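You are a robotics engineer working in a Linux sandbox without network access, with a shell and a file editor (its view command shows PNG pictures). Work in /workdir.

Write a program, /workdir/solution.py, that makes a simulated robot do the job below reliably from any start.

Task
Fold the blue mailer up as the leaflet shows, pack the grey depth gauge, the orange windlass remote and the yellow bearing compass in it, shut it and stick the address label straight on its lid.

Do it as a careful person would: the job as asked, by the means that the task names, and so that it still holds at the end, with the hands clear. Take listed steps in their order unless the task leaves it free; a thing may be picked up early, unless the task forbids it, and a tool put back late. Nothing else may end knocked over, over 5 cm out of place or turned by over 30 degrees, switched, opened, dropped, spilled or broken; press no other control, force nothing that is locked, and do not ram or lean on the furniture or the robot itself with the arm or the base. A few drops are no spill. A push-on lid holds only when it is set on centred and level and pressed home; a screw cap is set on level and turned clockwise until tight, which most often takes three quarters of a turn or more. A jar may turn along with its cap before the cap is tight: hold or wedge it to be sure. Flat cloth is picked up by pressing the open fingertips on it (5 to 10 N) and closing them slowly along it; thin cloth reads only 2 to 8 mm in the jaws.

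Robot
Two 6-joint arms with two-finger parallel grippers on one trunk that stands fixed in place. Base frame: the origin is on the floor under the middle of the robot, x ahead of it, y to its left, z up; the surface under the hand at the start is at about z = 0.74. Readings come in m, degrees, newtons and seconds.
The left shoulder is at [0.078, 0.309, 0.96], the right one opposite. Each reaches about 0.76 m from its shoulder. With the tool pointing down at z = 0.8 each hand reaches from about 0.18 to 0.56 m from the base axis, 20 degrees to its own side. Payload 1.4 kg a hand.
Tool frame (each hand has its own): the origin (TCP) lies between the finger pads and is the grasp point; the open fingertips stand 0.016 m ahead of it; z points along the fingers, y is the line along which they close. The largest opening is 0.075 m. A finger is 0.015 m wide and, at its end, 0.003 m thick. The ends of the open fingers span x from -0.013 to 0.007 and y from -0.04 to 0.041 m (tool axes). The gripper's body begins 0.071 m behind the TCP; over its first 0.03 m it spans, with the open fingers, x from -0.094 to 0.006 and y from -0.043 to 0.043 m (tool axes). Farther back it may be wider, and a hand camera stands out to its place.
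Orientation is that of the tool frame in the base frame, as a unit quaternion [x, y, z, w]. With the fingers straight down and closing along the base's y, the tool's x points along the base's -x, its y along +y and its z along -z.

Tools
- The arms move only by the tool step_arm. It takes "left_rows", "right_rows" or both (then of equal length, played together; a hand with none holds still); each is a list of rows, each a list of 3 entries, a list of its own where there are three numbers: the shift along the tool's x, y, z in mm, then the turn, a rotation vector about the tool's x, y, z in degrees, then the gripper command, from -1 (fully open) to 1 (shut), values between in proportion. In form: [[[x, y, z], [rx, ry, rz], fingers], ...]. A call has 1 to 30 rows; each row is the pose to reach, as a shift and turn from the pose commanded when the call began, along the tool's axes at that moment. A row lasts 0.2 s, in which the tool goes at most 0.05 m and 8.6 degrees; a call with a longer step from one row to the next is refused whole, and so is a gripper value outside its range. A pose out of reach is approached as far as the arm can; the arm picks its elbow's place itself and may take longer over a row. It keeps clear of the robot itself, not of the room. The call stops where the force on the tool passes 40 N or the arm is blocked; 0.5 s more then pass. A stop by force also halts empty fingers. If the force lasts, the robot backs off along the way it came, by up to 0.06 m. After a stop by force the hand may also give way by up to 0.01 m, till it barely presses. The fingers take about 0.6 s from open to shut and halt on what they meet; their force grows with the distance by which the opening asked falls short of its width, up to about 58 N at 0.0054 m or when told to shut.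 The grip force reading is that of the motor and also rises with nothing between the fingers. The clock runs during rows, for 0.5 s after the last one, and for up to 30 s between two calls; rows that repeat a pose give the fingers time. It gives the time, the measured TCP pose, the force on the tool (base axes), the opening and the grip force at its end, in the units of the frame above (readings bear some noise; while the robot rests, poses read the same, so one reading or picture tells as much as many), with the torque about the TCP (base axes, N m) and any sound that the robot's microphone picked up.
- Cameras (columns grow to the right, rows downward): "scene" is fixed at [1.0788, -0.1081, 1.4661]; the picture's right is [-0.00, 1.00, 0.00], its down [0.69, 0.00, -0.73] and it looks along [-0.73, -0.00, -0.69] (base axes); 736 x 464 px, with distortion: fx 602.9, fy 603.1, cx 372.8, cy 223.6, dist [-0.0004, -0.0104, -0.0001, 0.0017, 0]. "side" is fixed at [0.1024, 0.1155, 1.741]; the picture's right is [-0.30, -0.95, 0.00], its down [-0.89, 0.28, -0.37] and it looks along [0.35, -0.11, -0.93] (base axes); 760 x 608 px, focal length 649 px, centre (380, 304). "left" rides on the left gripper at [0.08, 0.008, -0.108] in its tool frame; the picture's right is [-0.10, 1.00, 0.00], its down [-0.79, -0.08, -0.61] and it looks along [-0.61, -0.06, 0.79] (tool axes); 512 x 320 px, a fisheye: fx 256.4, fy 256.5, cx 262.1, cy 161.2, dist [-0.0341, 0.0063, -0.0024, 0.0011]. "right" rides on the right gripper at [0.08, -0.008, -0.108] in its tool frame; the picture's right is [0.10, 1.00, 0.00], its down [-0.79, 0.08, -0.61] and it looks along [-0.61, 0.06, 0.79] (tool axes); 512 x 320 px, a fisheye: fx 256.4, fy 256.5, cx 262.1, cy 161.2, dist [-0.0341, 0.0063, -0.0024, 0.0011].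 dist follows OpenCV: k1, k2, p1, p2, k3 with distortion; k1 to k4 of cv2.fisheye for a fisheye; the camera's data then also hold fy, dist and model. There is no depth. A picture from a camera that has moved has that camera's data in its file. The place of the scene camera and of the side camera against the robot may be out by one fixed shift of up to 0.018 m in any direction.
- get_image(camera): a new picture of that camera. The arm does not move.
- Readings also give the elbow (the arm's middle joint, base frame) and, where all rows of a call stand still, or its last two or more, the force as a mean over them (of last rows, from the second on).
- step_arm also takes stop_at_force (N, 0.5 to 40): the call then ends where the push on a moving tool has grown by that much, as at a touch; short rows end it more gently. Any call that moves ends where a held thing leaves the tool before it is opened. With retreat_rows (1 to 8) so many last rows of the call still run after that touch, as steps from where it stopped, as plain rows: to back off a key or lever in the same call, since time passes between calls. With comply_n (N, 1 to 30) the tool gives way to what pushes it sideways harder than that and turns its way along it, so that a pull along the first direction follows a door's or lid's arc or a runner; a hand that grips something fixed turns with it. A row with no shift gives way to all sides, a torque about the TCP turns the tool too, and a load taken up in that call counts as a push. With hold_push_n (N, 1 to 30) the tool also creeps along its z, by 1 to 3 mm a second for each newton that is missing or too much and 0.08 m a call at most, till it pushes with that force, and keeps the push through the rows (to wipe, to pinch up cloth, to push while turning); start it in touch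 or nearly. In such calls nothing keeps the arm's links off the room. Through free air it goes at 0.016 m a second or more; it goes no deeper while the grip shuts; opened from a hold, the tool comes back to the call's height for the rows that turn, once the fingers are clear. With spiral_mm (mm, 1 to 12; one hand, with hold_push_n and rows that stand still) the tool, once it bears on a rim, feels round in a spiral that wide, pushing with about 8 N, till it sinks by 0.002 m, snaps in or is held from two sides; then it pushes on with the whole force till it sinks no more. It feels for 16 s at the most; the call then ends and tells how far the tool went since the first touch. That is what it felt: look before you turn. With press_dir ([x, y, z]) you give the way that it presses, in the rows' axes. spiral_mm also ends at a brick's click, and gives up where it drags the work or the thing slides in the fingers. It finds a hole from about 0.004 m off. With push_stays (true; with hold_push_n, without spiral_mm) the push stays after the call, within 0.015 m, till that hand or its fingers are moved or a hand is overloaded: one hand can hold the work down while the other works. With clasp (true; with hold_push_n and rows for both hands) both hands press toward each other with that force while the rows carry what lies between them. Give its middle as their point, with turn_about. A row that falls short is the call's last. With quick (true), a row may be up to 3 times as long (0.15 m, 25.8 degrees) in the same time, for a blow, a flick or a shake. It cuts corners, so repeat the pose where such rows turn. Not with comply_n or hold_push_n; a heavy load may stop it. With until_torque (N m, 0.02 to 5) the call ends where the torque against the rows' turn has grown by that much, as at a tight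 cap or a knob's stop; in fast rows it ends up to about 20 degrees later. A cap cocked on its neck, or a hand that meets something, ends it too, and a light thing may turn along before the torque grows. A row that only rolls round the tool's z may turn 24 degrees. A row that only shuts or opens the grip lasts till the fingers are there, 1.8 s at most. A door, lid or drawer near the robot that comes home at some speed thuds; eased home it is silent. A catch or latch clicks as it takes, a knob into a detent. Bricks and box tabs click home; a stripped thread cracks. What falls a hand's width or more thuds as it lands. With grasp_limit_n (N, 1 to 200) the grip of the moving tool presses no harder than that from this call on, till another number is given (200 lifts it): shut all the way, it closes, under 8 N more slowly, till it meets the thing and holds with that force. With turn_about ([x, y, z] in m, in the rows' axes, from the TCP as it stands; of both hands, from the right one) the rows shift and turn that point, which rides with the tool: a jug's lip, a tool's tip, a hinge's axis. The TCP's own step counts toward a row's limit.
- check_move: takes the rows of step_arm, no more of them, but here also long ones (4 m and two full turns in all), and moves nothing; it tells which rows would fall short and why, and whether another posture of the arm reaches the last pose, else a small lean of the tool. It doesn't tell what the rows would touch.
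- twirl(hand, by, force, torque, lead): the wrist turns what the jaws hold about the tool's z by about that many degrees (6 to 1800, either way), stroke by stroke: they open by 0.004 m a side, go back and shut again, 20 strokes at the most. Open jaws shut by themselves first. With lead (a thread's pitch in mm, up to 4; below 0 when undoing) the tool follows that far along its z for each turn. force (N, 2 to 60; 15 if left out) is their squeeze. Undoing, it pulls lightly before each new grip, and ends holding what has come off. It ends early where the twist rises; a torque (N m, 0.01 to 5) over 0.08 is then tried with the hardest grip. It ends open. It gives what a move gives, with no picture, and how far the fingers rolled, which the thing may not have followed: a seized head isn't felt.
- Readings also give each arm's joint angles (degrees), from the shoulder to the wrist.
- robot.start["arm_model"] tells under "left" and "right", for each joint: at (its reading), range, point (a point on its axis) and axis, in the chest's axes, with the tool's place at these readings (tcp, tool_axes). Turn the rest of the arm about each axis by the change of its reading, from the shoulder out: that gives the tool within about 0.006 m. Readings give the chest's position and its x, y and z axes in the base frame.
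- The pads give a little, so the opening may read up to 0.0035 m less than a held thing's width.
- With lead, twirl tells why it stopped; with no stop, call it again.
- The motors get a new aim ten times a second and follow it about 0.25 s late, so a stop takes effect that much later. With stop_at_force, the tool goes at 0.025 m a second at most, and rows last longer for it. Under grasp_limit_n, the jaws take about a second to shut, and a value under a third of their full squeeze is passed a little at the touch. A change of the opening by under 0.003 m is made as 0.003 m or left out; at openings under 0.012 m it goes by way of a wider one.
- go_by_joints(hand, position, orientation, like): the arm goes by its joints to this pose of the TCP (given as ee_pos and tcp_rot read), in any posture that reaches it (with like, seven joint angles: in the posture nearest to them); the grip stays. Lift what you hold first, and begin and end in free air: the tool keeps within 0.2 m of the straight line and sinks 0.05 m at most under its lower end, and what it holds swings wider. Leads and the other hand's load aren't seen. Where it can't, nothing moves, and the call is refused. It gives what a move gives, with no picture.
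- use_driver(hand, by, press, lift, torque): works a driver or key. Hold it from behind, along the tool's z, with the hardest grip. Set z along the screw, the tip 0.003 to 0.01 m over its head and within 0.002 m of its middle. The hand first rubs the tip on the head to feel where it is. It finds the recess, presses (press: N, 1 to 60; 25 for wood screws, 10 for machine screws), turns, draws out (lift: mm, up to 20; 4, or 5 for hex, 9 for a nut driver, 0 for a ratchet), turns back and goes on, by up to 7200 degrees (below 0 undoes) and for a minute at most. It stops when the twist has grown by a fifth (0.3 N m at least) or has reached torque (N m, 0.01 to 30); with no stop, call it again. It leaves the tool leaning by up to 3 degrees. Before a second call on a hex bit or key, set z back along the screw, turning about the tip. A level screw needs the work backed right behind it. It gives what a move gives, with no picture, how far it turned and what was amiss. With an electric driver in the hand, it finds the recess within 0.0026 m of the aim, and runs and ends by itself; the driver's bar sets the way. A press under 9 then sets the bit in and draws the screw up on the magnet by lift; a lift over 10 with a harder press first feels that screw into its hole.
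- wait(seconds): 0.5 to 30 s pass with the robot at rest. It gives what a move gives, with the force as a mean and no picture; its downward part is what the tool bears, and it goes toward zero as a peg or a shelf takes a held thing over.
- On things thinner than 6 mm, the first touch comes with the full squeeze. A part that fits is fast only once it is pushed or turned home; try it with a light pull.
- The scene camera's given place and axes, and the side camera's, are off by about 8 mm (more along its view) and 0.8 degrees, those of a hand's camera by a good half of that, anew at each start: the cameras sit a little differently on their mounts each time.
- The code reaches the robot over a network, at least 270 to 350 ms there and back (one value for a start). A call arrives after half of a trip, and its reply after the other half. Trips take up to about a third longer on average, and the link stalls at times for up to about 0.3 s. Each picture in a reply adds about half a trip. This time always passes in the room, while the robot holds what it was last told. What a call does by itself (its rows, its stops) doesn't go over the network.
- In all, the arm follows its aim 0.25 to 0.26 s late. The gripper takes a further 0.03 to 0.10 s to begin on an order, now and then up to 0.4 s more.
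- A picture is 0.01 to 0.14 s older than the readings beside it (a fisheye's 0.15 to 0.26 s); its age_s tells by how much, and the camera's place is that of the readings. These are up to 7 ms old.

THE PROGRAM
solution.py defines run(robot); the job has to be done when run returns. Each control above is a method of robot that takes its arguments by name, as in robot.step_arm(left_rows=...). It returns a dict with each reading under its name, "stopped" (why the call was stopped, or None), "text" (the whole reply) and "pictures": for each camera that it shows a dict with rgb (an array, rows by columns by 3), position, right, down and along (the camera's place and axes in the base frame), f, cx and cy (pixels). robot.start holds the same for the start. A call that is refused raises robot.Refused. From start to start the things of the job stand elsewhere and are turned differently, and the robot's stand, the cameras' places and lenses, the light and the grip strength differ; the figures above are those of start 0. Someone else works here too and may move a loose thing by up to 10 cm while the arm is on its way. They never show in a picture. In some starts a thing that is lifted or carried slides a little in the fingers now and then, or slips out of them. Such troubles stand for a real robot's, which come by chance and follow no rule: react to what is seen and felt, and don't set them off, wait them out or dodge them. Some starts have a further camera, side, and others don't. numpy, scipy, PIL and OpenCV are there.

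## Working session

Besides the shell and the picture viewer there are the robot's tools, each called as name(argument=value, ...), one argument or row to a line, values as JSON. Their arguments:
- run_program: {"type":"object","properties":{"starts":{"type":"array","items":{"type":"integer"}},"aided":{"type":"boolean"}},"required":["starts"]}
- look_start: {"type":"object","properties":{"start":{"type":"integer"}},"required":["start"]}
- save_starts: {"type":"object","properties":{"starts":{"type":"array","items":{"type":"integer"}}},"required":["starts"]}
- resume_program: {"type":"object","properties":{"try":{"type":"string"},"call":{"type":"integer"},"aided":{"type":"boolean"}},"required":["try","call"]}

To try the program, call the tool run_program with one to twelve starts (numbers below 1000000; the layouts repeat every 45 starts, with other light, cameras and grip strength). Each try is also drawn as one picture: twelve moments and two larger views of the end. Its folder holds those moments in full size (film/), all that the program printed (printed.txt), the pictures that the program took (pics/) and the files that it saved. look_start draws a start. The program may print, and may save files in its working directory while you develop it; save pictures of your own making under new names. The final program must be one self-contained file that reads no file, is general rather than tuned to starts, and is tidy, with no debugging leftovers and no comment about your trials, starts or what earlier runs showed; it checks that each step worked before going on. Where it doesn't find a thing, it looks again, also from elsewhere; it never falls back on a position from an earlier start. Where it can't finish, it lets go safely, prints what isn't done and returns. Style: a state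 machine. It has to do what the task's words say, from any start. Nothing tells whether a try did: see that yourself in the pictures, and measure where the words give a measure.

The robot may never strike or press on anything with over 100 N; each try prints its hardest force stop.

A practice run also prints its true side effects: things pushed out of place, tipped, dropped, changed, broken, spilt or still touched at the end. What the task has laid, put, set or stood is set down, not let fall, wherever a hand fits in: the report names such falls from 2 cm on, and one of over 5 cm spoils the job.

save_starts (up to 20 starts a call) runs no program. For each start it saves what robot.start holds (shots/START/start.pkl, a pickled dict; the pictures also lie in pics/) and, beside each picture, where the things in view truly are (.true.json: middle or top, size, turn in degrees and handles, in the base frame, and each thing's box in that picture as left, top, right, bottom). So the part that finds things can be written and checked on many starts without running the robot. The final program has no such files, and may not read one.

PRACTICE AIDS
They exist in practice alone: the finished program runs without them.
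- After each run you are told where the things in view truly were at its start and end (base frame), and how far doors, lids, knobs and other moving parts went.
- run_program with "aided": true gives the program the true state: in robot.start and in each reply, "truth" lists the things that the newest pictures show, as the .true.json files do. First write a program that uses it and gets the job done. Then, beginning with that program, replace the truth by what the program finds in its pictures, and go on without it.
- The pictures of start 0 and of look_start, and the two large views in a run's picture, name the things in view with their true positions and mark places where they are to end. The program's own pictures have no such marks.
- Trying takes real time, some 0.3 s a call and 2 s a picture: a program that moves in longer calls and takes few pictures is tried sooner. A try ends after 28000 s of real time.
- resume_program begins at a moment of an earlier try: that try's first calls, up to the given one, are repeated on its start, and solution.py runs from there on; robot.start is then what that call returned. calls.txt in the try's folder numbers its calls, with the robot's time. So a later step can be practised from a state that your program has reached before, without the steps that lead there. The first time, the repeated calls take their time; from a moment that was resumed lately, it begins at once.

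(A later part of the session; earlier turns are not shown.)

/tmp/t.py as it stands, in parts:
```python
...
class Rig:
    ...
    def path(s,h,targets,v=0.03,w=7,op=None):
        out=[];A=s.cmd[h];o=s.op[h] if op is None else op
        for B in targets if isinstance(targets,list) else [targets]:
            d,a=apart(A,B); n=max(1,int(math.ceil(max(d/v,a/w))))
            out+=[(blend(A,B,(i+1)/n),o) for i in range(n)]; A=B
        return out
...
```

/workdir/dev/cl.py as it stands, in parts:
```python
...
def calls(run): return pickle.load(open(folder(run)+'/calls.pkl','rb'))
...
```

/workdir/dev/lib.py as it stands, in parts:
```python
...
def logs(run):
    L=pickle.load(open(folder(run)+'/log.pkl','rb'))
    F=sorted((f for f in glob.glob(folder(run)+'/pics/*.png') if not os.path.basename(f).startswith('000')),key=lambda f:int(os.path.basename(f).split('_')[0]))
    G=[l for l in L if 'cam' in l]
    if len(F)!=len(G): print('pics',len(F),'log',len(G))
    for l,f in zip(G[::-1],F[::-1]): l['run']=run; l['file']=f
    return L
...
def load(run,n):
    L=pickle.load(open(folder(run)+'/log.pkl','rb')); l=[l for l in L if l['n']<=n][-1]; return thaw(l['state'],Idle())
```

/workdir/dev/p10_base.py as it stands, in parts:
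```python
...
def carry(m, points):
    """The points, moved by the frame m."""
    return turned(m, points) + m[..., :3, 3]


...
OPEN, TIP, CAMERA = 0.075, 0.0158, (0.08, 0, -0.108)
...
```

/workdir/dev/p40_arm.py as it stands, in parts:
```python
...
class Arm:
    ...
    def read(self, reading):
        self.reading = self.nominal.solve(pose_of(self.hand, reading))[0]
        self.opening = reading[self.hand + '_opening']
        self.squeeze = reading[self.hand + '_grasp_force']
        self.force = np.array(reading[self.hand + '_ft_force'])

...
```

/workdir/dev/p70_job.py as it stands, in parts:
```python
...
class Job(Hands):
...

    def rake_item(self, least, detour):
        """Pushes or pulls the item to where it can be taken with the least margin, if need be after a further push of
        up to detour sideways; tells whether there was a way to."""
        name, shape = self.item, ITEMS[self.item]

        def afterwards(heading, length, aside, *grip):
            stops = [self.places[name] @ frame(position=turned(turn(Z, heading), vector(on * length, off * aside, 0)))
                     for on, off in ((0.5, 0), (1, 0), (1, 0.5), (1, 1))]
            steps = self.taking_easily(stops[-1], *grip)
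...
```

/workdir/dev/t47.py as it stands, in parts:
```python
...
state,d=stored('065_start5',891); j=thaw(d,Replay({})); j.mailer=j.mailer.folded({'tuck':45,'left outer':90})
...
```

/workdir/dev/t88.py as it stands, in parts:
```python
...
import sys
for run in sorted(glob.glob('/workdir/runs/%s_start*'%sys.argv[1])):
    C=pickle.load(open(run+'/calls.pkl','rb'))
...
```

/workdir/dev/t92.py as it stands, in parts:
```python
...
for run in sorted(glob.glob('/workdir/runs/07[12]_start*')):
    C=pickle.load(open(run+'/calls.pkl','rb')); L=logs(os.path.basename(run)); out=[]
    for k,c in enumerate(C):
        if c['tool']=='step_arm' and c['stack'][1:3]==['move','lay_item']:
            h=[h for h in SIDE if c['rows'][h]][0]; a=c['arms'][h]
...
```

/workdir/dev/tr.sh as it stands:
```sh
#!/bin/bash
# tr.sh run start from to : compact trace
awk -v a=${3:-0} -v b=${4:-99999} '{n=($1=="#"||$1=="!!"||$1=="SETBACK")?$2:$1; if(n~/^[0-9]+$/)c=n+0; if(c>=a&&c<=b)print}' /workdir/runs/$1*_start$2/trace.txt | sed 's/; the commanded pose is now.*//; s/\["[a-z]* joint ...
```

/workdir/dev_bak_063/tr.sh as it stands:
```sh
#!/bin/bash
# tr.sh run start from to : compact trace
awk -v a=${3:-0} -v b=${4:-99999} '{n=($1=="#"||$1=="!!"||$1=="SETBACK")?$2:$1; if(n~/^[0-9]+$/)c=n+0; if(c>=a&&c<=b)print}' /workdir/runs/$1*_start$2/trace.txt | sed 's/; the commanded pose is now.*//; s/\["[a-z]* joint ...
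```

View /workdir/v/a.png

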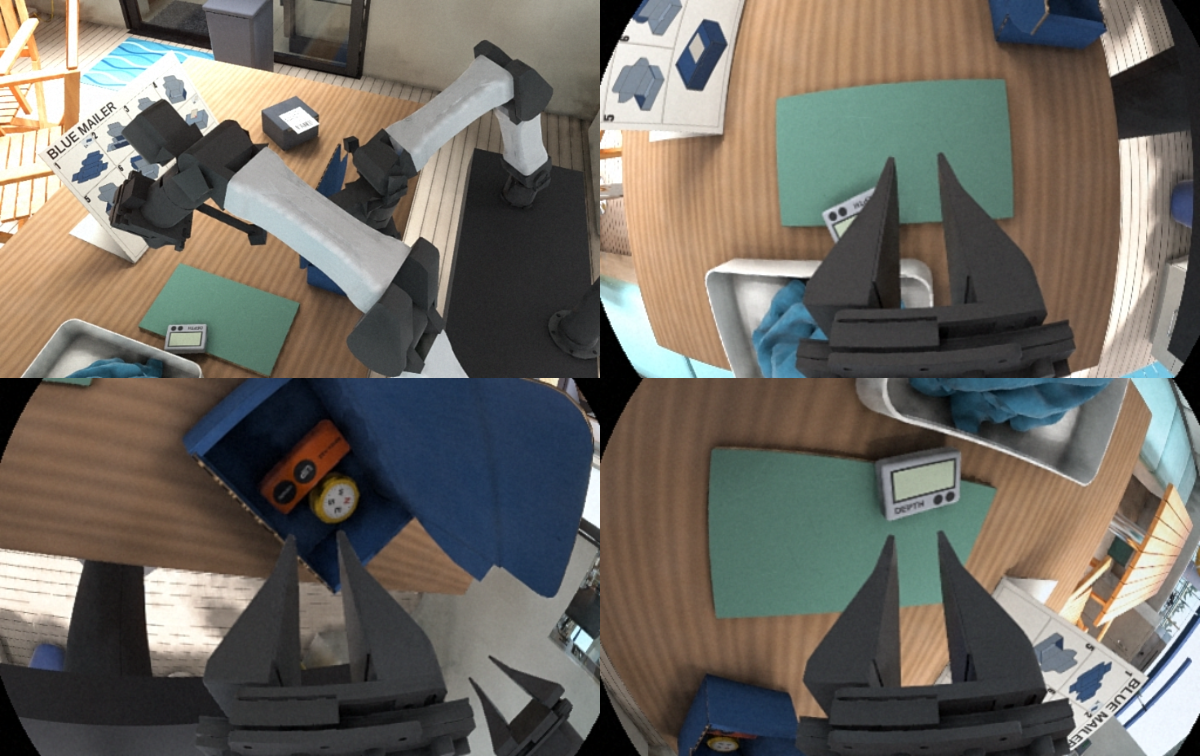

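```bash
cd /workdir/dev; export OMP_NUM_THREADS=1 OPENBLAS_NUM_THREADS=1; cat > t93.py <<'EOF'
from lib import *
import sys
for run in sorted(glob.glob('/workdir/runs/%s_start*'%sys.argv[1])):
    C=pickle.load(open(run+'/calls.pkl','rb')); L=logs(os.path.basename(run)); lines=open(run+'/trace.txt').read().split('\n')
    for k,c in enumerate(C):
        if c['tool']=='step_arm' and c['stack'][1:3]==['move','rake_item'] and C[k-1]['stack'][2]!='rake_item':
            l=[l for l in L if l['n']<c['n']][-1]; name=l['state']['item']
            a=[t for l in L if l['n']<c['n'] for t in l['truth'] or [] if t['name']==name][-1]; b=[t for l in L if l['n']>c['n'] for t in l['truth'] or [] if t['name']==name][0]
            i=max(i for i,s in enumerate(lines) if (m:=re.match(r'\s+(\d+) sight',s)) and int(m[1])<c['n'])
            R=[s for s in lines[:i] if re.match(r'  rake \S+ \[[\d.]+, ',s)][-1]
            A=c['arms']['left']; d=1000*(carry(A['pose'],(0,0,TIP))-carry(A['meant'],(0,0,TIP)))
            print(os.path.basename(run)[9:],c['n'],name.split()[-1],a['centre'][:2],a['yaw'],R[2:R.rindex('[')],'moved',(1000*(np.array(b['centre'])-a['centre'])[:2]).round(),'turn',b['yaw']-a['yaw'],'rows',c['rows']['left'],d.round(),A['force'].round())
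EOF
python3 t93.py 072; W=150 ./tr.sh 072 33 675 690 | grep -v "rake -"; W=150 ./tr.sh 072 33 850 885 | grep -v "rake -"
```

```text
12 731 gauge [0.633, 0.177] -94.0 rake 1.2 [90.0, 0.099, 0.03] [-0.906, -5.197, 5.654, -39.395]  moved [-36.   3.] turn 4.0 rows 30 [  3.   1. -14.] [-0.  0. -1.]
12 743 gauge [0.597, 0.18] -90.0 rake 1.2 [90.0, 0.066, 0.03] [-0.563, -0.409, 7.324, -30.267]  moved [-37.  -3.] turn 11.0 rows 27 [ 2.  1. -1.] [-1. -1.  0.]
12 753 gauge [0.56, 0.177] -79.0 rake 1.0 [0.0, 0.055, 0.03] [-1.0, -8.0, -8.0, -8.112]  moved [ 3. 39.] turn -10.0 rows 24 [ 1. -5.  1.] [ 3. -1. -1.]
13 751 remote [0.571, 0.118] -87.0 rake 1.1 [90.0, 0.04, 0.03] [-1.0, -3.314, 6.668, -23.086]  moved [-24.  -2.] turn 2.0 rows 22 [-1.  2. -0.] [-1.  0. -1.]
13 764 remote [0.547, 0.116] -85.0 rake 0.9 [0.0, 0.046, 0.03] [0.941, -8.0, 1.625, 10.724]  moved [ 1. 23.] turn -2.0 rows 22 [-2. -6.  2.] [ 1.  1. -0.]
13 806 gauge [0.661, 0.117] -94.0 rake 1.2 [90.0, 0.14, 0.03] [-0.723, -8.0, 8.0, -47.326]  moved [-16.   1.] turn 2.0 rows 30 [ 12.  -3. -35.] [1. 0. 0.]
13 820 gauge [0.645, 0.118] -92.0 rake 1.2 [90.0, 0.124, 0.03] [-0.85, -5.697, 5.706, -43.037]  moved [-18.  -1.] turn 3.0 rows 30 [ -4.  -1. -34.] [ 1. -0. -0.]
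13 834 gauge [0.627, 0.117] -89.0 rake 1.2 [90.0, 0.106, 0.03] [-0.453, -4.362, 6.692, -38.617]  moved [-74. -11.] turn 25.0 rows 30 [  3.   4. -18.] [ 1. -0. -0.]
13 848 gauge [0.553, 0.106] -64.0 rake 1.0 [180.0, 0.05, 0.03] [1.0, -8.0, -5.781, -7.591]  moved [ 13. -25.] turn -5.0 rows 24 [ 1.  4. -1.] [ 0.  0. -0.]
13 860 gauge [0.566, 0.081] -69.0 rake 1.2 [90.0, 0.052, 0.03] [-0.344, -8.0, 8.0, -38.444]  moved [-21. -11.] turn 4.0 rows 24 [ 1.  3. -1.] [-0.  0. -0.]
15 626 gauge [0.408, 0.19] 85.0 rake 0.6 [0.0, 0.05, 0.03] [0.794, 5.857, 8.0, 3.307]  moved [ 5. 35.] turn -1.0 rows 24 [ 0. -0.  1.] [-0. -1.  0.]
18 706 remote [0.443, 0.234] -84.0 rake 1.0 [270.0, 0.051, 0.03] [0.51, -7.406, 0.828, -3.348]  moved [27.  3.] turn -6.0 rows 24 [-1. -1.  0.] [ 0. -2. -0.]
20 665 gauge [0.589, 0.168] -95.0 rake 1.1 [90.0, 0.048, 0.03] [-0.549, -1.813, 2.493, -27.022]  moved [-28.   3.] turn 2.0 rows 24 [ 1.  3. -1.] [-1. -0. -1.]
24 818 remote [0.423, 0.131] -87.0 rake 1.0 [0.0, 0.034, 0.0] [0.993, -34.014, 29.434, -13.607]  moved [ 0. 16.] turn 1.0 rows 20 [-1. -2.  1.] [-0. -1. -1.]
25 757 gauge [0.524, 0.101] -99.0 rake 1.0 [0.0, 0.046, 0.03] [0.467, -6.545, 4.847, 0.468]  moved [ 8. 27.] turn -4.0 rows 22 [-2. -4. -2.] [-0. -0.  0.]
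25 794 remote [0.435, 0.11] -92.0 rake 1.0 [270.0, 0.076, 0.03] [0.348, 6.394, 6.059, -2.702]  moved [58. -3.] turn 2.0 rows 28 [-2. -6. -1.] [ 1. -0. -1.]
25 807 remote [0.493, 0.107] -90.0 rake 0.9 [0.0, 0.039, 0.03] [0.868, -8.0, -5.689, 10.899]  moved [ 0. 13.] turn -2.0 rows 22 [ 0. -4.  0.] [ 1. -1.  0.]
27 729 remote [0.486, 0.114] -89.0 rake 0.9 [0.0, 0.041, 0.03] [1.0, -8.0, -6.586, 9.31]  moved [ 1. 28.] turn -1.0 rows 22 [-1. -2.  0.] [-2. -0. -0.]
27 771 gauge [0.576, 0.108] -96.0 rake 1.2 [90.0, 0.065, 0.03] [-0.066, -2.326, 5.718, -32.813]  moved [-37.   0.] turn 11.0 rows 26 [ 2.  2. -1.] [ 1. -0. -0.]
27 782 gauge [0.539, 0.108] -85.0 rake 1.0 [180.0, 0.066, 0.03] [0.542, -6.084, -8.0, -8.211]  moved [ 11. -45.] turn 3.0 rows 26 [1. 1. 2.] [ 2.  0. -0.]
27 795 gauge [0.55, 0.063] -82.0 rake 1.0 [180.0, 0.022, 0.03] [0.91, -8.0, -8.0, -8.076]  moved [ 1. -9.] turn -3.0 rows 18 [-0.  1. -4.] [-1.  0. -1.]
27 807 gauge [0.551, 0.054] -85.0 rake 0.9 [0.0, 0.11, 0.0] [1.0, -21.168, 24.867, 24.207]  moved [-3. 33.] turn 1.0 rows 30 [ -1.  -3. -17.] [-2.  1.  1.]
27 818 gauge [0.548, 0.087] -84.0 rake 1.0 [180.0, 0.047, 0.03] [0.97, -8.0, -8.0, -8.084]  moved [  6. -25.] turn -2.0 rows 22 [ 2.  3. -1.] [-1.  1. -1.]
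27 830 gauge [0.554, 0.062] -86.0 rake 0.9 [180.0, 0.022, 0.03] [0.988, -3.265, -8.0, -8.164]  moved [ 2. -8.] turn 1.0 rows 18 [ 1.  1. -2.] [-0.  0.  0.]
33 676 remote [0.581, 0.126] -85.0 rake 0.8 [0.0, 0.042, 0.03] [0.282, -5.399, 8.0, 21.655]  moved [ 0. 17.] turn -2.0 rows 22 [-2. -3. -3.] [ 1. -0. -1.]
33 710 remote [0.581, 0.143] -87.0 rake 1.1 [90.0, 0.049, 0.03] [-0.142, -3.622, 5.873, -25.507]  moved [-26.  -2.] turn 2.0 rows 24 [-0.  3. -3.] [0. 0. 0.]
33 722 remote [0.555, 0.141] -85.0 rake 0.9 [0.0, 0.026, 0.03] [0.573, -8.0, 3.629, 10.389]  moved [0. 8.] turn -1.0 rows 20 [ 1.  0. -0.] [ 4. -1. -1.]
33 762 gauge [0.671, 0.128] -92.0 rake 0.9 [90.0, 0.151, 0.03] [-0.118, -7.983, 8.0, -48.364]  moved [-16.  -1.] turn 4.0 rows 30 [ 30.  -1. -33.] [ 1. -0. -1.]
33 777 gauge [0.655, 0.127] -88.0 rake 1.2 [90.0, 0.132, 0.03] [-0.025, -7.875, 8.0, -46.18]  moved [-24.  -2.] turn 5.0 rows 30 [  1.  -0. -33.] [ 1. -1. -0.]
33 790 gauge [0.631, 0.125] -83.0 rake 1.0 [180.0, 0.076, 0.0] [0.27, -33.567, -22.99, 9.267]  moved [ 11. -54.] turn 1.0 rows 28 [2. 5. 1.] [-4.  0. -0.]
33 801 gauge [0.642, 0.071] -82.0 rake 1.2 [90.0, 0.087, 0.03] [-0.129, -8.0, 8.0, -47.477]  moved [-21.  -5.] turn 6.0 rows 30 [-1.  0. -1.] [ 0. -0. -1.]
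33 814 gauge [0.621, 0.066] -76.0 rake 1.2 [90.0, 0.037, 0.03] [-0.8, -8.0, 7.917, -43.651]  moved [-15.  -4.] turn 2.0 rows 22 [-0.  2. -2.] [1. 0. 0.]
# 676 fetch an item t1402 cpu270 | Rtop=81 Ltop=83 Rinner=98 Linner=96
 678 sight remote True 0.51 (0.584 0.171 94) [0.581, 0.143, 0.758] yaw -87 tilt 0
 choose 0.2 l [1.0, 0.048, -18.0, -4.552] [0.2 2. 2. 0.2 2. 2. 3.3] 0s
 choose 0.2 l [0.014, -39.955, 1.0, -20.0, -4.556, -7.987, -27.338] [0.2 2. 2. 0.2 2. 1.2 3.2] 2s
 rake 0.9 [90] [0.053, 0.0, 1.0, 0.503, -12.0, 0.032] [0.9 2. 2. 0.9 2. 2. 3.6 1.5 1.3 1.5 1.3 1.5 1.3 1.5 1.3]
 rake 0.2 [180] [0.115, 0.0, 0.848, -0.91, 8.452, -0.673] [0.5 2. 2. 0.2 2. 2. 3.8 1.5 2.2 1.5 0.2 1.5 0.2 1.5 0.2]
 rake 1.1 [90.0, 0.053, 0.03] [-0.587, 1.675, -0.892, -26.943] [1.6 2. 2. 1.1 2. 2. ]
 685 sight remote True 0.57 (0.585 0.146 92) [0.581, 0.143, 0.758] yaw -87 tilt 0
 SETBACK 685 the orange windlass remote is not where it was fetch_item/<genexpr>/rake_item/approach
 852 look ls q0.72 (0.371 -0.100 0) | 
 854 grip True 0.62 [-4.6 -0.1] 0.8 expected [ 0.377 -0.049 0.837] -180 [0.369, -0.057, 0.849] yaw -7 tilt 10
# 856 fetch an item t1756 cpu317 | Rtop=81 Ltop=83 Rinner=98 Linner=96
 859 sight gauge False 0.40 [0.368, -0.052, 0.752] yaw -5 tilt 0
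 863 sight gauge False 0.39 [0.368, -0.052, 0.752] yaw -5 tilt 0
 867 sight gauge False 0.30 [0.368, -0.052, 0.752] yaw -5 tilt 0
 871 sight gauge False 0.24 [0.368, -0.052, 0.752] yaw -5 tilt 0
 SETBACK 871 the grey depth gauge is not to be seen fetch_item/seek_out
 878 look rs q0.73 (0.370 -0.100 1) | 
 880 look ls q0.84 (0.369 -0.098 -0) | 
# 880 fetch an item t1792 cpu320 | Rtop=81 Ltop=83 Rinner=98 Linner=96
 884 sight gauge True 0.45 (0.373 -0.054 173) [0.368, -0.052, 0.752] yaw -5 tilt 0
# 884 fetch an item t1804 cpu320 | Rtop=81 Ltop=83 Rinner=98 Linner=96
# 884 fold the lid flaps t1804 cpu320 | Rtop=81 Ltop=83 Rinner=98 Linner=96
 choose 0.9 r [0.187, 0.042, 43.335, 0.996] help 0.9 [0.06, 0.02, -34.88, -0.23] 5s
```

```bash
cd /workdir/dev; ls; wc -l p*.py z80_run.py x_dev.py; cat mk.sh; cat ed.py; cat z80_run.py
```

```text
cl.py
dry
dry.py
dry_all.txt
e40.py
e41.py
e42.py
e43.py
ed.py
edges.pkl
hyp.pkl
last.py
lay.py
lib.py
mk.sh
mont.py
old
old2
p10_base.py
p15_body.py
p20_model.py
p25_view.py
p30_fit.py
p40_arm.py
p42_room.py
p44_things.py
p45_eyes.py
p50_work.py
p55_flap.py
p56_lid.py
p57_pack.py
p58_label.py
p60_hands.py
p70_job.py
pk.py
pr.sh
prof.out
prof.py
rs.sh
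sec.py
syn.py
t36.py
t37.py
t38.py
t39.py
t40.py
t41.py
t42.py
t43.py
t44.py
t45.py
t46.py
t47.py
t48.py
t49.py
t50.py
t51.py
t52.py
t60.py
t61.py
t62.py
t63.py
t64.py
t65.py
t66.py
t67.py
t68.py
t69.py
t70.py
t71.py
t72.py
t80.py
t81.py
t82.py
t83.py
t84.py
t85.py
t86.py
t87.py
t88.py
t89.py
t90.py
t91.py
t92.py
t93.py
t_cal.py
things.pkl
tr.sh
util.py
wet.py
x_dev.py
z80_run.py
zoom.py
   187 p10_base.py
    60 p15_body.py
    82 p20_model.py
    99 p25_view.py
   229 p30_fit.py
   228 p40_arm.py
   154 p42_room.py
   109 p44_things.py
   123 p45_eyes.py
   266 p50_work.py
   310 p55_flap.py
   111 p56_lid.py
    69 p57_pack.py
    64 p58_label.py
   426 p60_hands.py
   514 p70_job.py
    18 pk.py
     5 prof.py
    19 z80_run.py
   134 x_dev.py
  3207 total
#!/bin/bash
cd /workdir/dev; cat p[0-9][0-9]_*.py "$@" > ../solution.py; python3 -m py_compile ../solution.py; date
def sub(f,a,b):
    s=open(f).read(); assert s.count(a)==1,(f,a,s.count(a)); open(f,'w').write(s.replace(a,b))
def cut(f,a,b,new=''):
    s=open(f).read(); assert s.count(a)==1,(f,a,s.count(a)); i=s.index(a); k=s.index(b,i) if b else len(s); open(f,'w').write(s[:i]+new+s[k:])


def run(robot):
    job, state, visits, upset = Job(robot), 'survey', dict.fromkeys(STATES, 0), False
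    while state != 'done':
        work, patience = STATES[state]
        visits[state] += 1
        if visits[state] > patience:
            job.give_up()
            print(f'Stopped at "{state}". Not done: {", ".join(job.left_to_do()) or "nothing"}.')
            return
        try:
            if upset:
                job.recover()
            state, upset = work(job), False
        except Setback as setback:
            print(f'Setback at "{state}": {setback}')
            upset = True
    print('The mailer is folded, packed, shut and labelled.')
```

```bash
cd /workdir/dev; cat p70_job.py
```

```text
# ---------------------------------------------------------------- the job

RAKING = {0.03: [EITHER, (-8, 8), (-8, 8), (-50, 50)], 0.0: [EITHER, (-90, 90), (-58, 58), (-45, 45)]}  # by opening
LAYING = [(-12, 12), (-180, 180)]
LABELLING = [(-0.028, 0.028), (-100, 100), (0, 40), EITHER, EITHER, (8, 40)]


class Job(Hands):
    """The states of the job. Each either finds its work done or does one step of it, and names the next state."""

    def __init__(self, robot):
        super().__init__(robot)
        self.places = {}  # of the board, the leaflet, the label and the items that are not packed
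        self.packed, self.labelled, self.front_top = [], False, 148
        self.item = None   # the item that is being packed
        self.put_off = []  # the items that were left for later, because they were hard to get at
        self.grip = None   # the tool's pose in the frame of what it carries
        self.taken = None  # the manoeuvre with which that was picked up

    def note(self, name, place):
        """Keeps a thing's place, and the hands away from it."""
        self.places[name] = place
        if name == 'board':
            foot = on_table(spot_of(place) - (0, 0, 180 * round(yaw_of(place) / 180)))
            self.places[name] = shift(0, 0, BOARD_TOP - TABLE) @ foot
            self.room.add(name, foot, (*BOARD.half, BOARD_TOP - TABLE))
            self.room.add('basket', foot @ shift(0.07, 0.25, 0), (0.23, 0.15, 0.1))
        elif name == 'leaflet':
            self.room.add(name, place @ shift(-0.003, 0, 0) @ LEAFLET_BOX, (0.1, 0.23, 0.16))
        elif name == 'label':
            self.room.add('feeder', on_table(spot_of(place @ shift(FEEDER[0], 0, 0))), (0.06, 0.06, FEEDER_TOP - TABLE))
            self.room.add(name, place, (*LABEL.half, 0.001))
        else:
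            self.room.add(name, place, (*ITEMS[name].half, ITEMS[name].height))

    def over_mailer(self, place, beyond=0.0):
        return depth_inside('floor', carry(inverse(self.mailer.place), place[:3, 3])) > -beyond

    def ground_at(self, place):
        """The level and the shades of what an item would lie on there."""
        if (abs(carry(inverse(self.places['board']), place[:3, 3])[:2]) < BOARD.half).all():
            return BOARD_TOP, ('green',)
        if self.over_mailer(place):
            return TABLE + CARD, ('blue',)
        return TABLE, GROUND

    def sight(self, name, views):
        """Looks for a thing where it was, then round about, then everywhere; tells whether the views show it."""
        shape, level = {'board': (BOARD, BOARD_TOP), 'label': (LABEL, FEEDER_TOP)}.get(name) or (ITEMS[name], BOARD_TOP)

        def guesses():
            if name in self.places:
                yield self.places[name].copy()
            for known in [name] + ['board'] * (name in ITEMS):
                if known in self.places:
                    x, y = self.places[known][:2, 3]
                    yield search(views, shape, level, region=(x - 0.16, x + 0.16, y - 0.14, y + 0.14))[0]
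            yield search(views, shape, level)[0]

        for place in guesses():
            other = ('dark', 'wood') if name == 'label' else None
            if name in ITEMS:
                place[2, 3], other = self.ground_at(place)
            place, match = refine(views, shape, place, (0.01, 0.01, 10), self.random, card=self.mailer.frames(), other=other)
            if match > 0.42 and not (name == 'label' and self.over_mailer(place, 0.03)):
                self.note(name, place)
                return True
        return False

    def seek_out(self, name, hand, point=None):
        """Looks for a thing from near where it was, and if need be from other places."""
        point = self.places[name][:3, 3] if point is None else point
        for wander in (0, 0.04, 0.1, 0.2):
            view = self.behold(hand, point + wander * unit(self.random.normal(size=3) * (1, 1, 0)))
            if self.sight(name, [view] + (self.eyes.views(*self.eyes.fixed) if wander else [])):
                return
        raise Setback(f'the {name} is not to be seen')

    def approach(self, name, errand):
        """Takes a hand to the start of its errand at a loose thing, looks at that again, and gives the manoeuvre."""
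        first, before = errand()['hover'][0], self.places[name]
        self.travel(errand.hand, first.pose, first.told)
        seen = self.sight(name, self.eyes.views(errand.hand, 'scene'))
        if not seen:
            self.seek_out(name, errand.hand)
        way, angle = apart(before, self.places[name])
        if way > 0.012 or angle > 10:
            raise Setback(f'the {name} is not where it was')
        if not seen:
            self.travel(errand.hand, first.pose, first.told)
        self.room.remove(name)
        steps = errand()
        self.motion.move(errand.hand, steps['hover'])
        self.motion.settle([errand.hand])
        return steps

    def check_grip(self, shape, views, doubt, sag=np.eye(4)):
        """Looks how a thing lies in the fingers, in which it may have slid; tells whether the views show it there."""
        expected = self.arms[self.carrier].pose @ inverse(self.grip) @ sag
        place, match = refine(views, shape, expected, doubt, self.random)
        way, angle = apart(expected, place)
        if match > 0.42 and (way > 0.004 or angle > 3):
            self.grip = inverse(place) @ expected @ self.grip
        return match > 0.3

    def left_to_do(self):
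        done = {'fold the mailer up': len(self.locked) == 2} | {f'pack the {name}': name in self.packed for name in ITEMS}
        done |= {'shut the lid': self.mailer is not None and self.mailer.folds['lid'] > 84, 'stick the label on': self.labelled}
        return [step for step in done if not done[step]]

    def give_up(self):
        """Puts back what a hand carries, and takes both hands away."""
        with contextlib.suppress(Setback):
            if self.carrier:
                hand, steps, self.carrier = self.carrier, self.taken, None
                self.travel(hand, steps['lift'][-1].pose, 0)
                self.motion.move(hand, steps['lift'][::-1] + steps['shut'] + 2 * steps['enter'] + steps['hover'], speed=0.012, slips=3)
        with contextlib.suppress(Setback):
            self.cramped = True
            self.recover()

    def survey(self):
        self.find_blank()
        self.calibrate()
        return 'find the things'

    def find_things(self):
        middle, fixed = self.mailer.place[:3, 3], self.eyes.views(*self.eyes.fixed)
        ahead = [self.behold(hand, middle + (0.33, 0.1 * s, 0), unit(2 * X - Z), 0.1) for hand, s in SIDE.items()]
        aside = {hand: middle + (0.17, 0.31 * s, 0) for hand, s in SIDE.items()}
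        views = self.look(ahead + [self.behold(hand, aside[hand], radius=0.1) for hand in SIDE] + fixed).views
        self.room.edge = near_edge(views, middle[0] - 0.06)
        leaflet, score = search(views[:4], LEAFLET, TABLE, 0.003, 2, yaws=(-14, 15),
                                region=(middle[0] + 0.22, middle[0] + 0.55, middle[1] - 0.45, middle[1] + 0.45))
        if score > 0.45:
            self.note('leaflet', leaflet)
        for name in ('board', 'label', *ITEMS):
            hand = 'right' if name == 'label' else 'left'
            if not self.sight(name, views):
                self.seek_out(name, hand, self.places['board'][:3, 3] if name in ITEMS else aside[hand])
        self.wish = vector(0.385, min(self.places['board'][1, 3] - 0.34, -0.06), 5)
        return 'crease the flaps'

    def crease_flaps(self):
        """Creases the inner walls, so that a finger fits under them, and stands the back ears up."""
        folds = self.mailer.folds
        inners = [side + ' inner' for side in SIDE if folds[side + ' inner'] < 9]
        ears = sorted((side + ' back ear' for side in ('right', 'left') if folds[side + ' back ear'] < 76), key=lambda name: -folds[name])
        for name in inners:
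            if not ears or (folds[ears[0]] < 6 and self.choose(self.pinching(name, (-0.012, 0.012)))[0] > TIGHT):
                self.pinch(name, (-0.012, 0.012))
                return 'crease the flaps'
        if not ears:
            return 'lift the back'
        if folds[ears[0]] < 6:
            self.pinch(max(ears, key=lambda name: min(self.choose(self.pinching(name, (0.075, 0.104)))[0], ROOMY)), (0.075, 0.104))
        else:
            self.push_over(ears[0], (0.075, 0.104), 148, 15)
        return 'crease the flaps'

    def hoisting(self, tops, end=None):
        return [option for top in tops for side in ('right', 'left')
                for option in self.cranking(side + ' back ear', 'back', [top], BACK_EAR_GRIP, [side], end)]

    def lift_back(self):
        """Creases the back wall, which lifts the lid off the table."""
        back = self.mailer.folds['back']
        if back > 41:
            return 'fold the front'
        self.crank_over('back', self.hoisting([90, 84] if back > 18 else [90, 84, 58]), dict.fromkeys(['back'] + self.handles(), 3))
        return 'lift the back'

    def fold_front(self):
        front = self.mailer.folds['front']
        if front > 85.5:
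            return 'fold the ears'
        if front < 17:
            self.pinch('front', (-0.085, 0.085))
        else:
            self.front_top = min(self.front_top + (88 - front) / 0.6, 156) if front > 70 else 148
            self.push_over('front', (-0.085, 0.085), self.front_top, 21)
        return 'fold the front'

    def fold_ears(self):
        for name in [side + part for part in (' front ear', ' back ear') for side in ('right', 'left')]:
            angle, along = self.mailer.folds[name], (-0.112, -0.085) if 'front' in name else (0.085, 0.112)
            if not 76 < angle < 97:
                options = self.cranking(name, name, [147 if angle < 90 else 86], [along, (0.02, 0.045), (-130, 130), EITHER],
                                        hands_for(name), 85)
                self.crank_over(name, options, {name: 3}, 25)
                return 'fold the ears'
        return 'lock the walls'

    def hoist_back(self):
        """One hand raises the back wall by its ear and holds it, so that the other can roll the far side wall in."""
        top = 89.5 - 0.4 * self.mailer.folds['lid']
        options = [[hoist, self.raising(side, {'back': 90}), self.rolling(side, {'back': 90, side + ' outer': 45})]
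                   for hoist, in self.hoisting([top], top) for side in [OTHER[hoist.hand]]]
        options.sort(key=lambda option: -self.mailer.folds[option[1].hand + ' outer'] // 25)
        worker, steps = self.begin(options, self.bearing_down(), dict.fromkeys(['back'] + self.handles(), 3))
        hand, last = worker.hand, steps['work'][-1]
        self.grasp(hand, steps, 200)
        self.unsure = {'back': (30, 90)}
        self.motion.move(hand, steps['work'])
        hold = Step(last.pose, CARD, -8 * Z, told=0, moment=last.moment)
        self.motion.move(hand, [hold] * 2)
        self.mailer = self.mailer.folded({'back': 88})
        self.let_go()
        self.look(self.eyes.views(OTHER[hand], 'scene'), doubts={'back': 3, 'lid': 3})
        if self.mailer.folds['back'] < 84:
            raise Setback('the back wall is not upright')
        self.hoist, self.unsure = (hand, hold, steps['leave']), {}
        return 'lock the walls'

    def lock_walls(self):
        if self.locked:
            self.wish = vector(0.37, min(self.places['board'][1, 3] - 0.23, 0), 0)
        if len(self.locked) == 2:
            return 'fetch an item'
        if not self.locked and not self.hoist:
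            return 'hoist the back'
        side = OTHER[self.locked[0] if self.locked else self.hoist[0]]
        outer, top, inner = (self.mailer.folds[name] for name in wall_parts(side))
        if outer > 82 and top + inner > 165:
            self.seat_side(side)
        elif outer > 30:
            self.roll_side(side)
        elif inner < 42:
            self.raise_side(side)
        else:
            options = self.cranking(side + ' inner', side + ' outer', (86, 72), INNER_GRIP, [side])
            self.crank_over(side + ' outer', options, {side + ' inner': 3}, 25)
        return 'lock the walls'

    def laying(self, grip, cant, spin):
        shape = ITEMS[self.item]
        slot = self.mailer.place @ shift(*SLOTS[self.item], CARD) @ frame(turn(Z, spin if shape.turns == 1 else 90 + 90 * sign(spin)))
        return lay(self.mailer, shape, slot, grip, cant)

    def grips(self, askew, lean):
        """The bounds of the numbers for taking the item."""
        shape = ITEMS[self.item]
        along, askew = (0.4 * shape.half[0], askew) if shape.turns > 1 else (0, 180)
        return [(-along, along), (-lean, lean), EITHER, (-askew, askew), (-8, 8)]

    def taking(self, place, *p):
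        return take(self.mailer, ITEMS[self.item], place, item_grip(ITEMS[self.item], *p[:3]), *p[3:])

    def easy_grips(self, askew):
        return [EITHER] + self.grips(askew, 0)[2:]

    def taking_easily(self, place, share, flip, *p):
        """Takes the item with one of the grips with which it is easily laid in."""
        along, lean = (-0.015 * share * sign(flip), 7 * share - 35) if ITEMS[self.item].turns > 1 else (0, share - 42)
        return self.taking(place, along, lean, flip, *p)

    def rake_item(self, least, detour):
        """Pushes or pulls the item to where it can be taken with the least margin, if need be after a further push of
        up to detour sideways; tells whether there was a way to."""
        name, shape = self.item, ITEMS[self.item]

        def afterwards(heading, length, aside, *grip):
            stops = [self.places[name] @ frame(position=turned(turn(Z, heading), vector(on * length, off * aside, 0)))
                     for on, off in ((0.5, 0), (1, 0), (1, 0.5), (1, 1))]
            steps = self.taking_easily(stops[-1], *grip)
            for stop in stops:
                steps.margins.append(self.room.gaps(moved_balls(stop, item_balls(shape) + (0, 0, 0.009, 0))).min(-1) / 0.004)
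                if self.ground_at(self.places[name])[0] == BOARD_TOP:
                    steps.margins.append((BOARD.half - abs(carry(inverse(self.places['board']), stop[..., :3, 3])[..., :2])).min(-1) / 0.03)
            steps.liking = steps.liking - 2 * (length + abs(aside))
            return steps

        def raking(*p):
            return rake(self.mailer, shape, self.places[name], *p)

        ways = [(0.015, 0.16), (-detour, detour)]
        ends = [(self.plan(Errand('left', functools.partial(afterwards, heading), ways + self.easy_grips(12))), heading)
                for heading in range(0, 360, 90 if shape.turns > 1 else 45)]
        errands = [Errand('left', functools.partial(raking, heading, end.numbers[0], opening), bounds)
                   for end, heading in sorted(ends, key=lambda pair: -pair[0].margin) if end.margin > least
                   for opening, bounds in RAKING.items()]
        worker = errands and self.roomiest(errands, self.parked('right'), 0.45)
        if not errands or worker.margin < 0.1:
            return False
        steps = self.approach(name, worker)
        self.motion.move('left', steps['enter'] + steps['work'] + steps['leave'], speed=0.006)
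        self.note(name, steps['work'][-1].pose @ inverse(steps['work'][0].pose) @ self.places[name])
        return True

    def fetch_item(self):
        """Takes the next item. One that is hard to get at waits for the others, and is then raked to a better place."""
        if self.carrier:
            return 'lay the item'
        waiting = [name for name in ITEMS if name not in self.packed]
        if not waiting:
            return 'fold the lid flaps'
        for name in waiting:
            self.note(name, self.places[name])
        name = self.item = min(waiting, key=lambda name: (not self.over_mailer(self.places[name]), self.put_off.count(name)))
        self.park('right')
        self.seek_out(name, 'left')
        shape, place = ITEMS[name], self.places[name]
        self.room.remove(name)
        if self.over_mailer(place):
            self.packed.append(name)
            self.item = None
            return 'fetch an item'

        def packing(*p):
            return fetching(self.taking(self.places[name], *p[:5]), self.laying(item_grip(shape, *p[:3]), *p[5:]))

        margin = self.choose(either(SIDE, functools.partial(self.taking_easily, place), self.easy_grips(18)))[0]
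        if margin < 0.55 and self.choose(either(SIDE, packing, self.grips(20, 42) + LAYING))[0] < 0.55:
            turns = self.put_off.count(name) + 3 * (len(waiting) == 1)
            least = 0.35 if turns < 3 else np.clip(margin + 0.3, 0.05, 0.35)
            if any(self.rake_item(least, detour) for detour in (0, 0.16)[:turns]):
                return 'fetch an item'
            self.put_off.append(name)
            if turns < 3:
                return 'fetch an item'
        worker = self.prepare(either(SIDE, packing, self.grips(28, 45) + LAYING))[0]
        self.park(OTHER[worker.hand])
        steps = self.approach(name, worker)
        self.grasp(worker.hand, steps, 25, 2 * shape.half[1] - 0.008)
        self.carrier, self.taken, self.grip = worker.hand, steps, item_grip(shape, *worker.numbers[:3])
        self.motion.move(worker.hand, steps['lift'], speed=0.015)
        return 'lay the item'

    def lay_item(self):
        name, hand = self.item, self.carrier
        if not hand:
            return 'fetch an item'
        shape = ITEMS[name]
        if self.arms[hand].opening < 2 * shape.half[1] - 0.008:
            print(f'The {name} has slipped out of the fingers.')
            self.carrier = None
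            return 'fetch an item'
        self.park(OTHER[hand])
        worker = self.plan(Errand(hand, lambda *p: self.laying(self.grip, *p), LAYING), self.posture(OTHER[hand]))
        self.arrive(worker, held=moved_balls(inverse(self.grip), item_balls(shape)))
        self.check_grip(shape, [self.eyes.last[hand]], (0.025, 0.001, 1))
        steps = worker()
        self.motion.move(hand, steps['hover'] + steps['lower'], speed=0.012)
        self.carrier, self.places[name] = None, shift(0, 0, CARD) @ on_table(spot_of(steps['lower'][-1].pose @ inverse(self.grip)))
        self.motion.move(hand, steps['leave'], speed=0.012, slips=3)
        return 'fetch an item'

    def fold_lid_flaps(self):
        folds = self.mailer.folds
        for name in ('right wing', 'left wing'):
            if folds[name] < 35:
                options = self.cranking(name, name, (110, 98), [(0.15, 0.235), (0.015, 0.048), (-100, 100), EITHER], [name.split()[0]], gap=0.018)
                self.crank_over(name, options, {name: 3, 'lid': 3})
                return 'fold the lid flaps'
            if folds[name] < 83:
                self.squeeze_over(name, 158)
                return 'fold the lid flaps'
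        if folds['tuck'] > 36:
            return 'shut the lid'
        options = self.cranking('tuck', 'tuck', (90, 80), [(-0.08, 0.08), (0.012, 0.05), (-110, 110), EITHER], SIDE, gap=0.018)
        self.crank_over('tuck', options, {'tuck': 3, 'lid': 3})
        return 'fold the lid flaps'

    def labelling(self):
        def build(across, askew, pitch, flip, about, slope):
            shut = self.mailer.folded({'lid': 90, 'tuck': 90})
            steps = fetching(peel(shut, self.places['label'], across, askew, pitch, flip),
                             apply_label(shut, label_held(across, askew, pitch, flip), about, slope))
            steps.liking = steps.liking - (pitch / 50) ** 2 - (askew / 150) ** 2
            return steps

        self.room.remove('label')
        return Errand('right', build, LABELLING)

    def shut_lid(self):
        """One hand stands behind the mailer while the other one shuts it."""
        lid, tuck = self.mailer.folds['lid'], self.mailer.folds['tuck']
        if lid > 84 and tuck > 80:
            return 'clear away' if self.labelled else 'peel the label'
        if lid > 62:
            return 'open the lid' if lid + tuck < 165 else 'press the lid'

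        def backing(worker):
            states, along = self.states_of(worker), worker.numbers[0]
            return [Errand(OTHER[worker.hand], lambda *p: backstop(states(), *p), [(along - 0.012, along + 0.012)] + ANY_LEAN)]

        options = either(SIDE, lambda *p: shut(self.mailer, *p), [(-0.03, 0.03), (0.022, 0.04), (-15, 20), (-40, 40), EITHER])
        worker, steps = self.begin([option + [self.labelling()] for option in options], backing, {'tuck': 2, 'lid': 3})
        hand, self.unsure = worker.hand, {'lid': (0, 92), 'tuck': (40, 110)}
        self.motion.move(hand, steps['enter'], speed=0.012, grasp_limit_n=200)
        self.motion.move(hand, steps['tip'], speed=0.008)
        self.mailer = steps['tip'][-1].card
        self.motion.follow({hand: steps['lead']}, 0.003, speed=0.005, slips=3)
        self.mailer = self.mailer.folded({'lid': 88, 'tuck': 92})
        self.motion.move(hand, steps['press'], speed=0.006, rate=3, slips=3)
        self.motion.wait(10)
        self.motion.move(hand, steps['leave'], speed=0.01)
        self.let_go()
        self.check_lid()
        return 'shut the lid'

    def check_lid(self):
        """Looks at the mailer's front from both sides, where a tuck that has missed its place would stand out."""
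        front = carry(self.mailer.place, (-0.07, 0, 0.05))
        views = [self.behold(hand, front, turned(self.mailer.place, unit(-SIDE[hand] * Y - 0.8 * Z))) for hand in SIDE]
        fitted = self.look(views, 0.005, 2).views
        guesses = [self.mailer.folded({'lid': lid, 'tuck': tuck}) for lid in range(50, 91, 4) for tuck in (45, 55, 65, 176 - 0.95 * lid)]
        self.mailer = guesses[coverage(fitted, guesses).argmax()]
        self.look(views, doubts={'lid': 4, 'tuck': 5 * (self.mailer.folds['tuck'] < 70)})
        self.unsure = {}

    def press_lid(self):
        worker, steps = self.begin(either(SIDE, lambda *p: press_home(self.mailer, *p), [(-0.04, 0.04)] + ANY_LEAN), doubts={'lid': 3})
        self.unsure = {'lid': (50, 92)}
        self.motion.move(worker.hand, steps['press'], speed=0.006)
        self.motion.wait(10)
        self.motion.move(worker.hand, steps['leave'], speed=0.01)
        self.check_lid()
        return 'shut the lid'

    def open_lid(self):
        """Lifts a lid that has come down with its tuck outside, if a second look bears that out."""
        self.check_lid()
        if not 62 < self.mailer.folds['lid'] < 165 - self.mailer.folds['tuck']:
            return 'shut the lid'
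        options = self.cranking('tuck', 'lid', [40], [(-0.08, 0.08), (0.012, 0.05), (-130, 130), EITHER], SIDE, 40, 0.018)
        worker, steps = self.begin(options, doubts={'lid': 3, 'tuck': 3})
        self.grasp(worker.hand, steps)
        self.unsure = {'lid': (30, 92)}
        self.motion.move(worker.hand, steps['work'] + steps['leave'], speed=0.01, slips=3)
        self.verify(worker.hand, {'lid': 40})
        return 'shut the lid'

    def peel_label(self):
        if self.carrier:
            return 'lay the label'
        self.park('left')
        self.seek_out('label', 'right')
        worker = self.prepare([[self.labelling()]])[0]
        steps = self.approach('label', worker)
        self.motion.move('right', steps['enter'], speed=0.01)
        self.motion.settle(['right'])
        for limit in (25, 200):
            with contextlib.suppress(Setback):
                self.motion.move('right', steps['shut'], grasp_limit_n=limit)
        self.carrier, self.taken, self.grip = 'right', steps, label_held(*worker.numbers[:4])
        self.motion.move('right', steps['lift'], speed=0.006)
        return 'lay the label'

    def lay_label(self):
        if not self.carrier:
            return 'press the label'
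        self.park('left')
        worker = self.plan(Errand('right', lambda *p: apply_label(self.mailer, self.grip, *p), LABELLING[4:]), self.posture('left'))
        self.travel('right', shift(0, 0, 0.02) @ worker()['hover'][0].pose, 0, moved_balls(inverse(self.grip), LABEL_BALLS))
        sag = label_point(LABEL_DROOP)
        label = self.arms['right'].pose @ inverse(self.grip) @ sag
        views = self.look([self.behold('left', label[:3, 3], -label[:3, 2], 0.04), self.eyes.view('scene')]).views
        if not self.check_grip(LABEL, views, (0.012, 0.02, 25), sag) and self.sight('label', self.eyes.views(*self.eyes.fixed)):
            print('The label is still on the feeder.')
            self.carrier = None
            return 'peel the label'
        steps = worker()
        self.motion.move('right', steps['hover'])
        self.motion.settle(['right'])
        self.motion.move('right', steps['lower'], speed=0.006)
        self.carrier = None
        self.motion.move('right', [step for step in steps['leave'] for _ in range(2)], speed=0.006, slips=3)
        return 'press the label'

    def press_label(self):
        self.park('left')
        spot = self.mailer.place @ shift(*LABEL_SPOT)
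        views = self.look([self.behold('right', spot[:3, 3]), self.eyes.view('scene')]).views
        place, match = refine(views, LABEL, self.mailer.place @ shift(*LABEL_SPOT), (0.02, 0.02, 15), self.random, other=('blue',))
        if match < 0.42:
            print('The label is not on the lid.')
            return 'peel the label'
        on_lid = inverse(self.mailer.place) @ place
        worker, steps = self.begin(either(('right', 'left'), lambda *p: dab(self.mailer, self.mailer.place @ on_lid, *p), [EITHER, (-30, 30)]))
        self.motion.move(worker.hand, steps['work'] + steps['leave'], speed=0.012)
        self.labelled = True
        self.check_lid()
        return 'shut the lid'

    def clear_away(self):
        for hand in SIDE:
            self.park(hand)
        return 'done'


# state: (what it does, how often it may be entered)
STATES = {
    'survey': (Job.survey, 4),
    'find the things': (Job.find_things, 4),
    'crease the flaps': (Job.crease_flaps, 18),
    'lift the back': (Job.lift_back, 8),
    'fold the front': (Job.fold_front, 14),
    'fold the ears': (Job.fold_ears, 10),
    'hoist the back': (Job.hoist_back, 6),
    'lock the walls': (Job.lock_walls, 24),
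    'fetch an item': (Job.fetch_item, 34),
    'lay the item': (Job.lay_item, 12),
    'fold the lid flaps': (Job.fold_lid_flaps, 14),
    'shut the lid': (Job.shut_lid, 10),
    'press the lid': (Job.press_lid, 3),
    'open the lid': (Job.open_lid, 3),
    'peel the label': (Job.peel_label, 5),
    'lay the label': (Job.lay_label, 4),
    'press the label': (Job.press_label, 4),
    'clear away': (Job.clear_away, 3),
}
```

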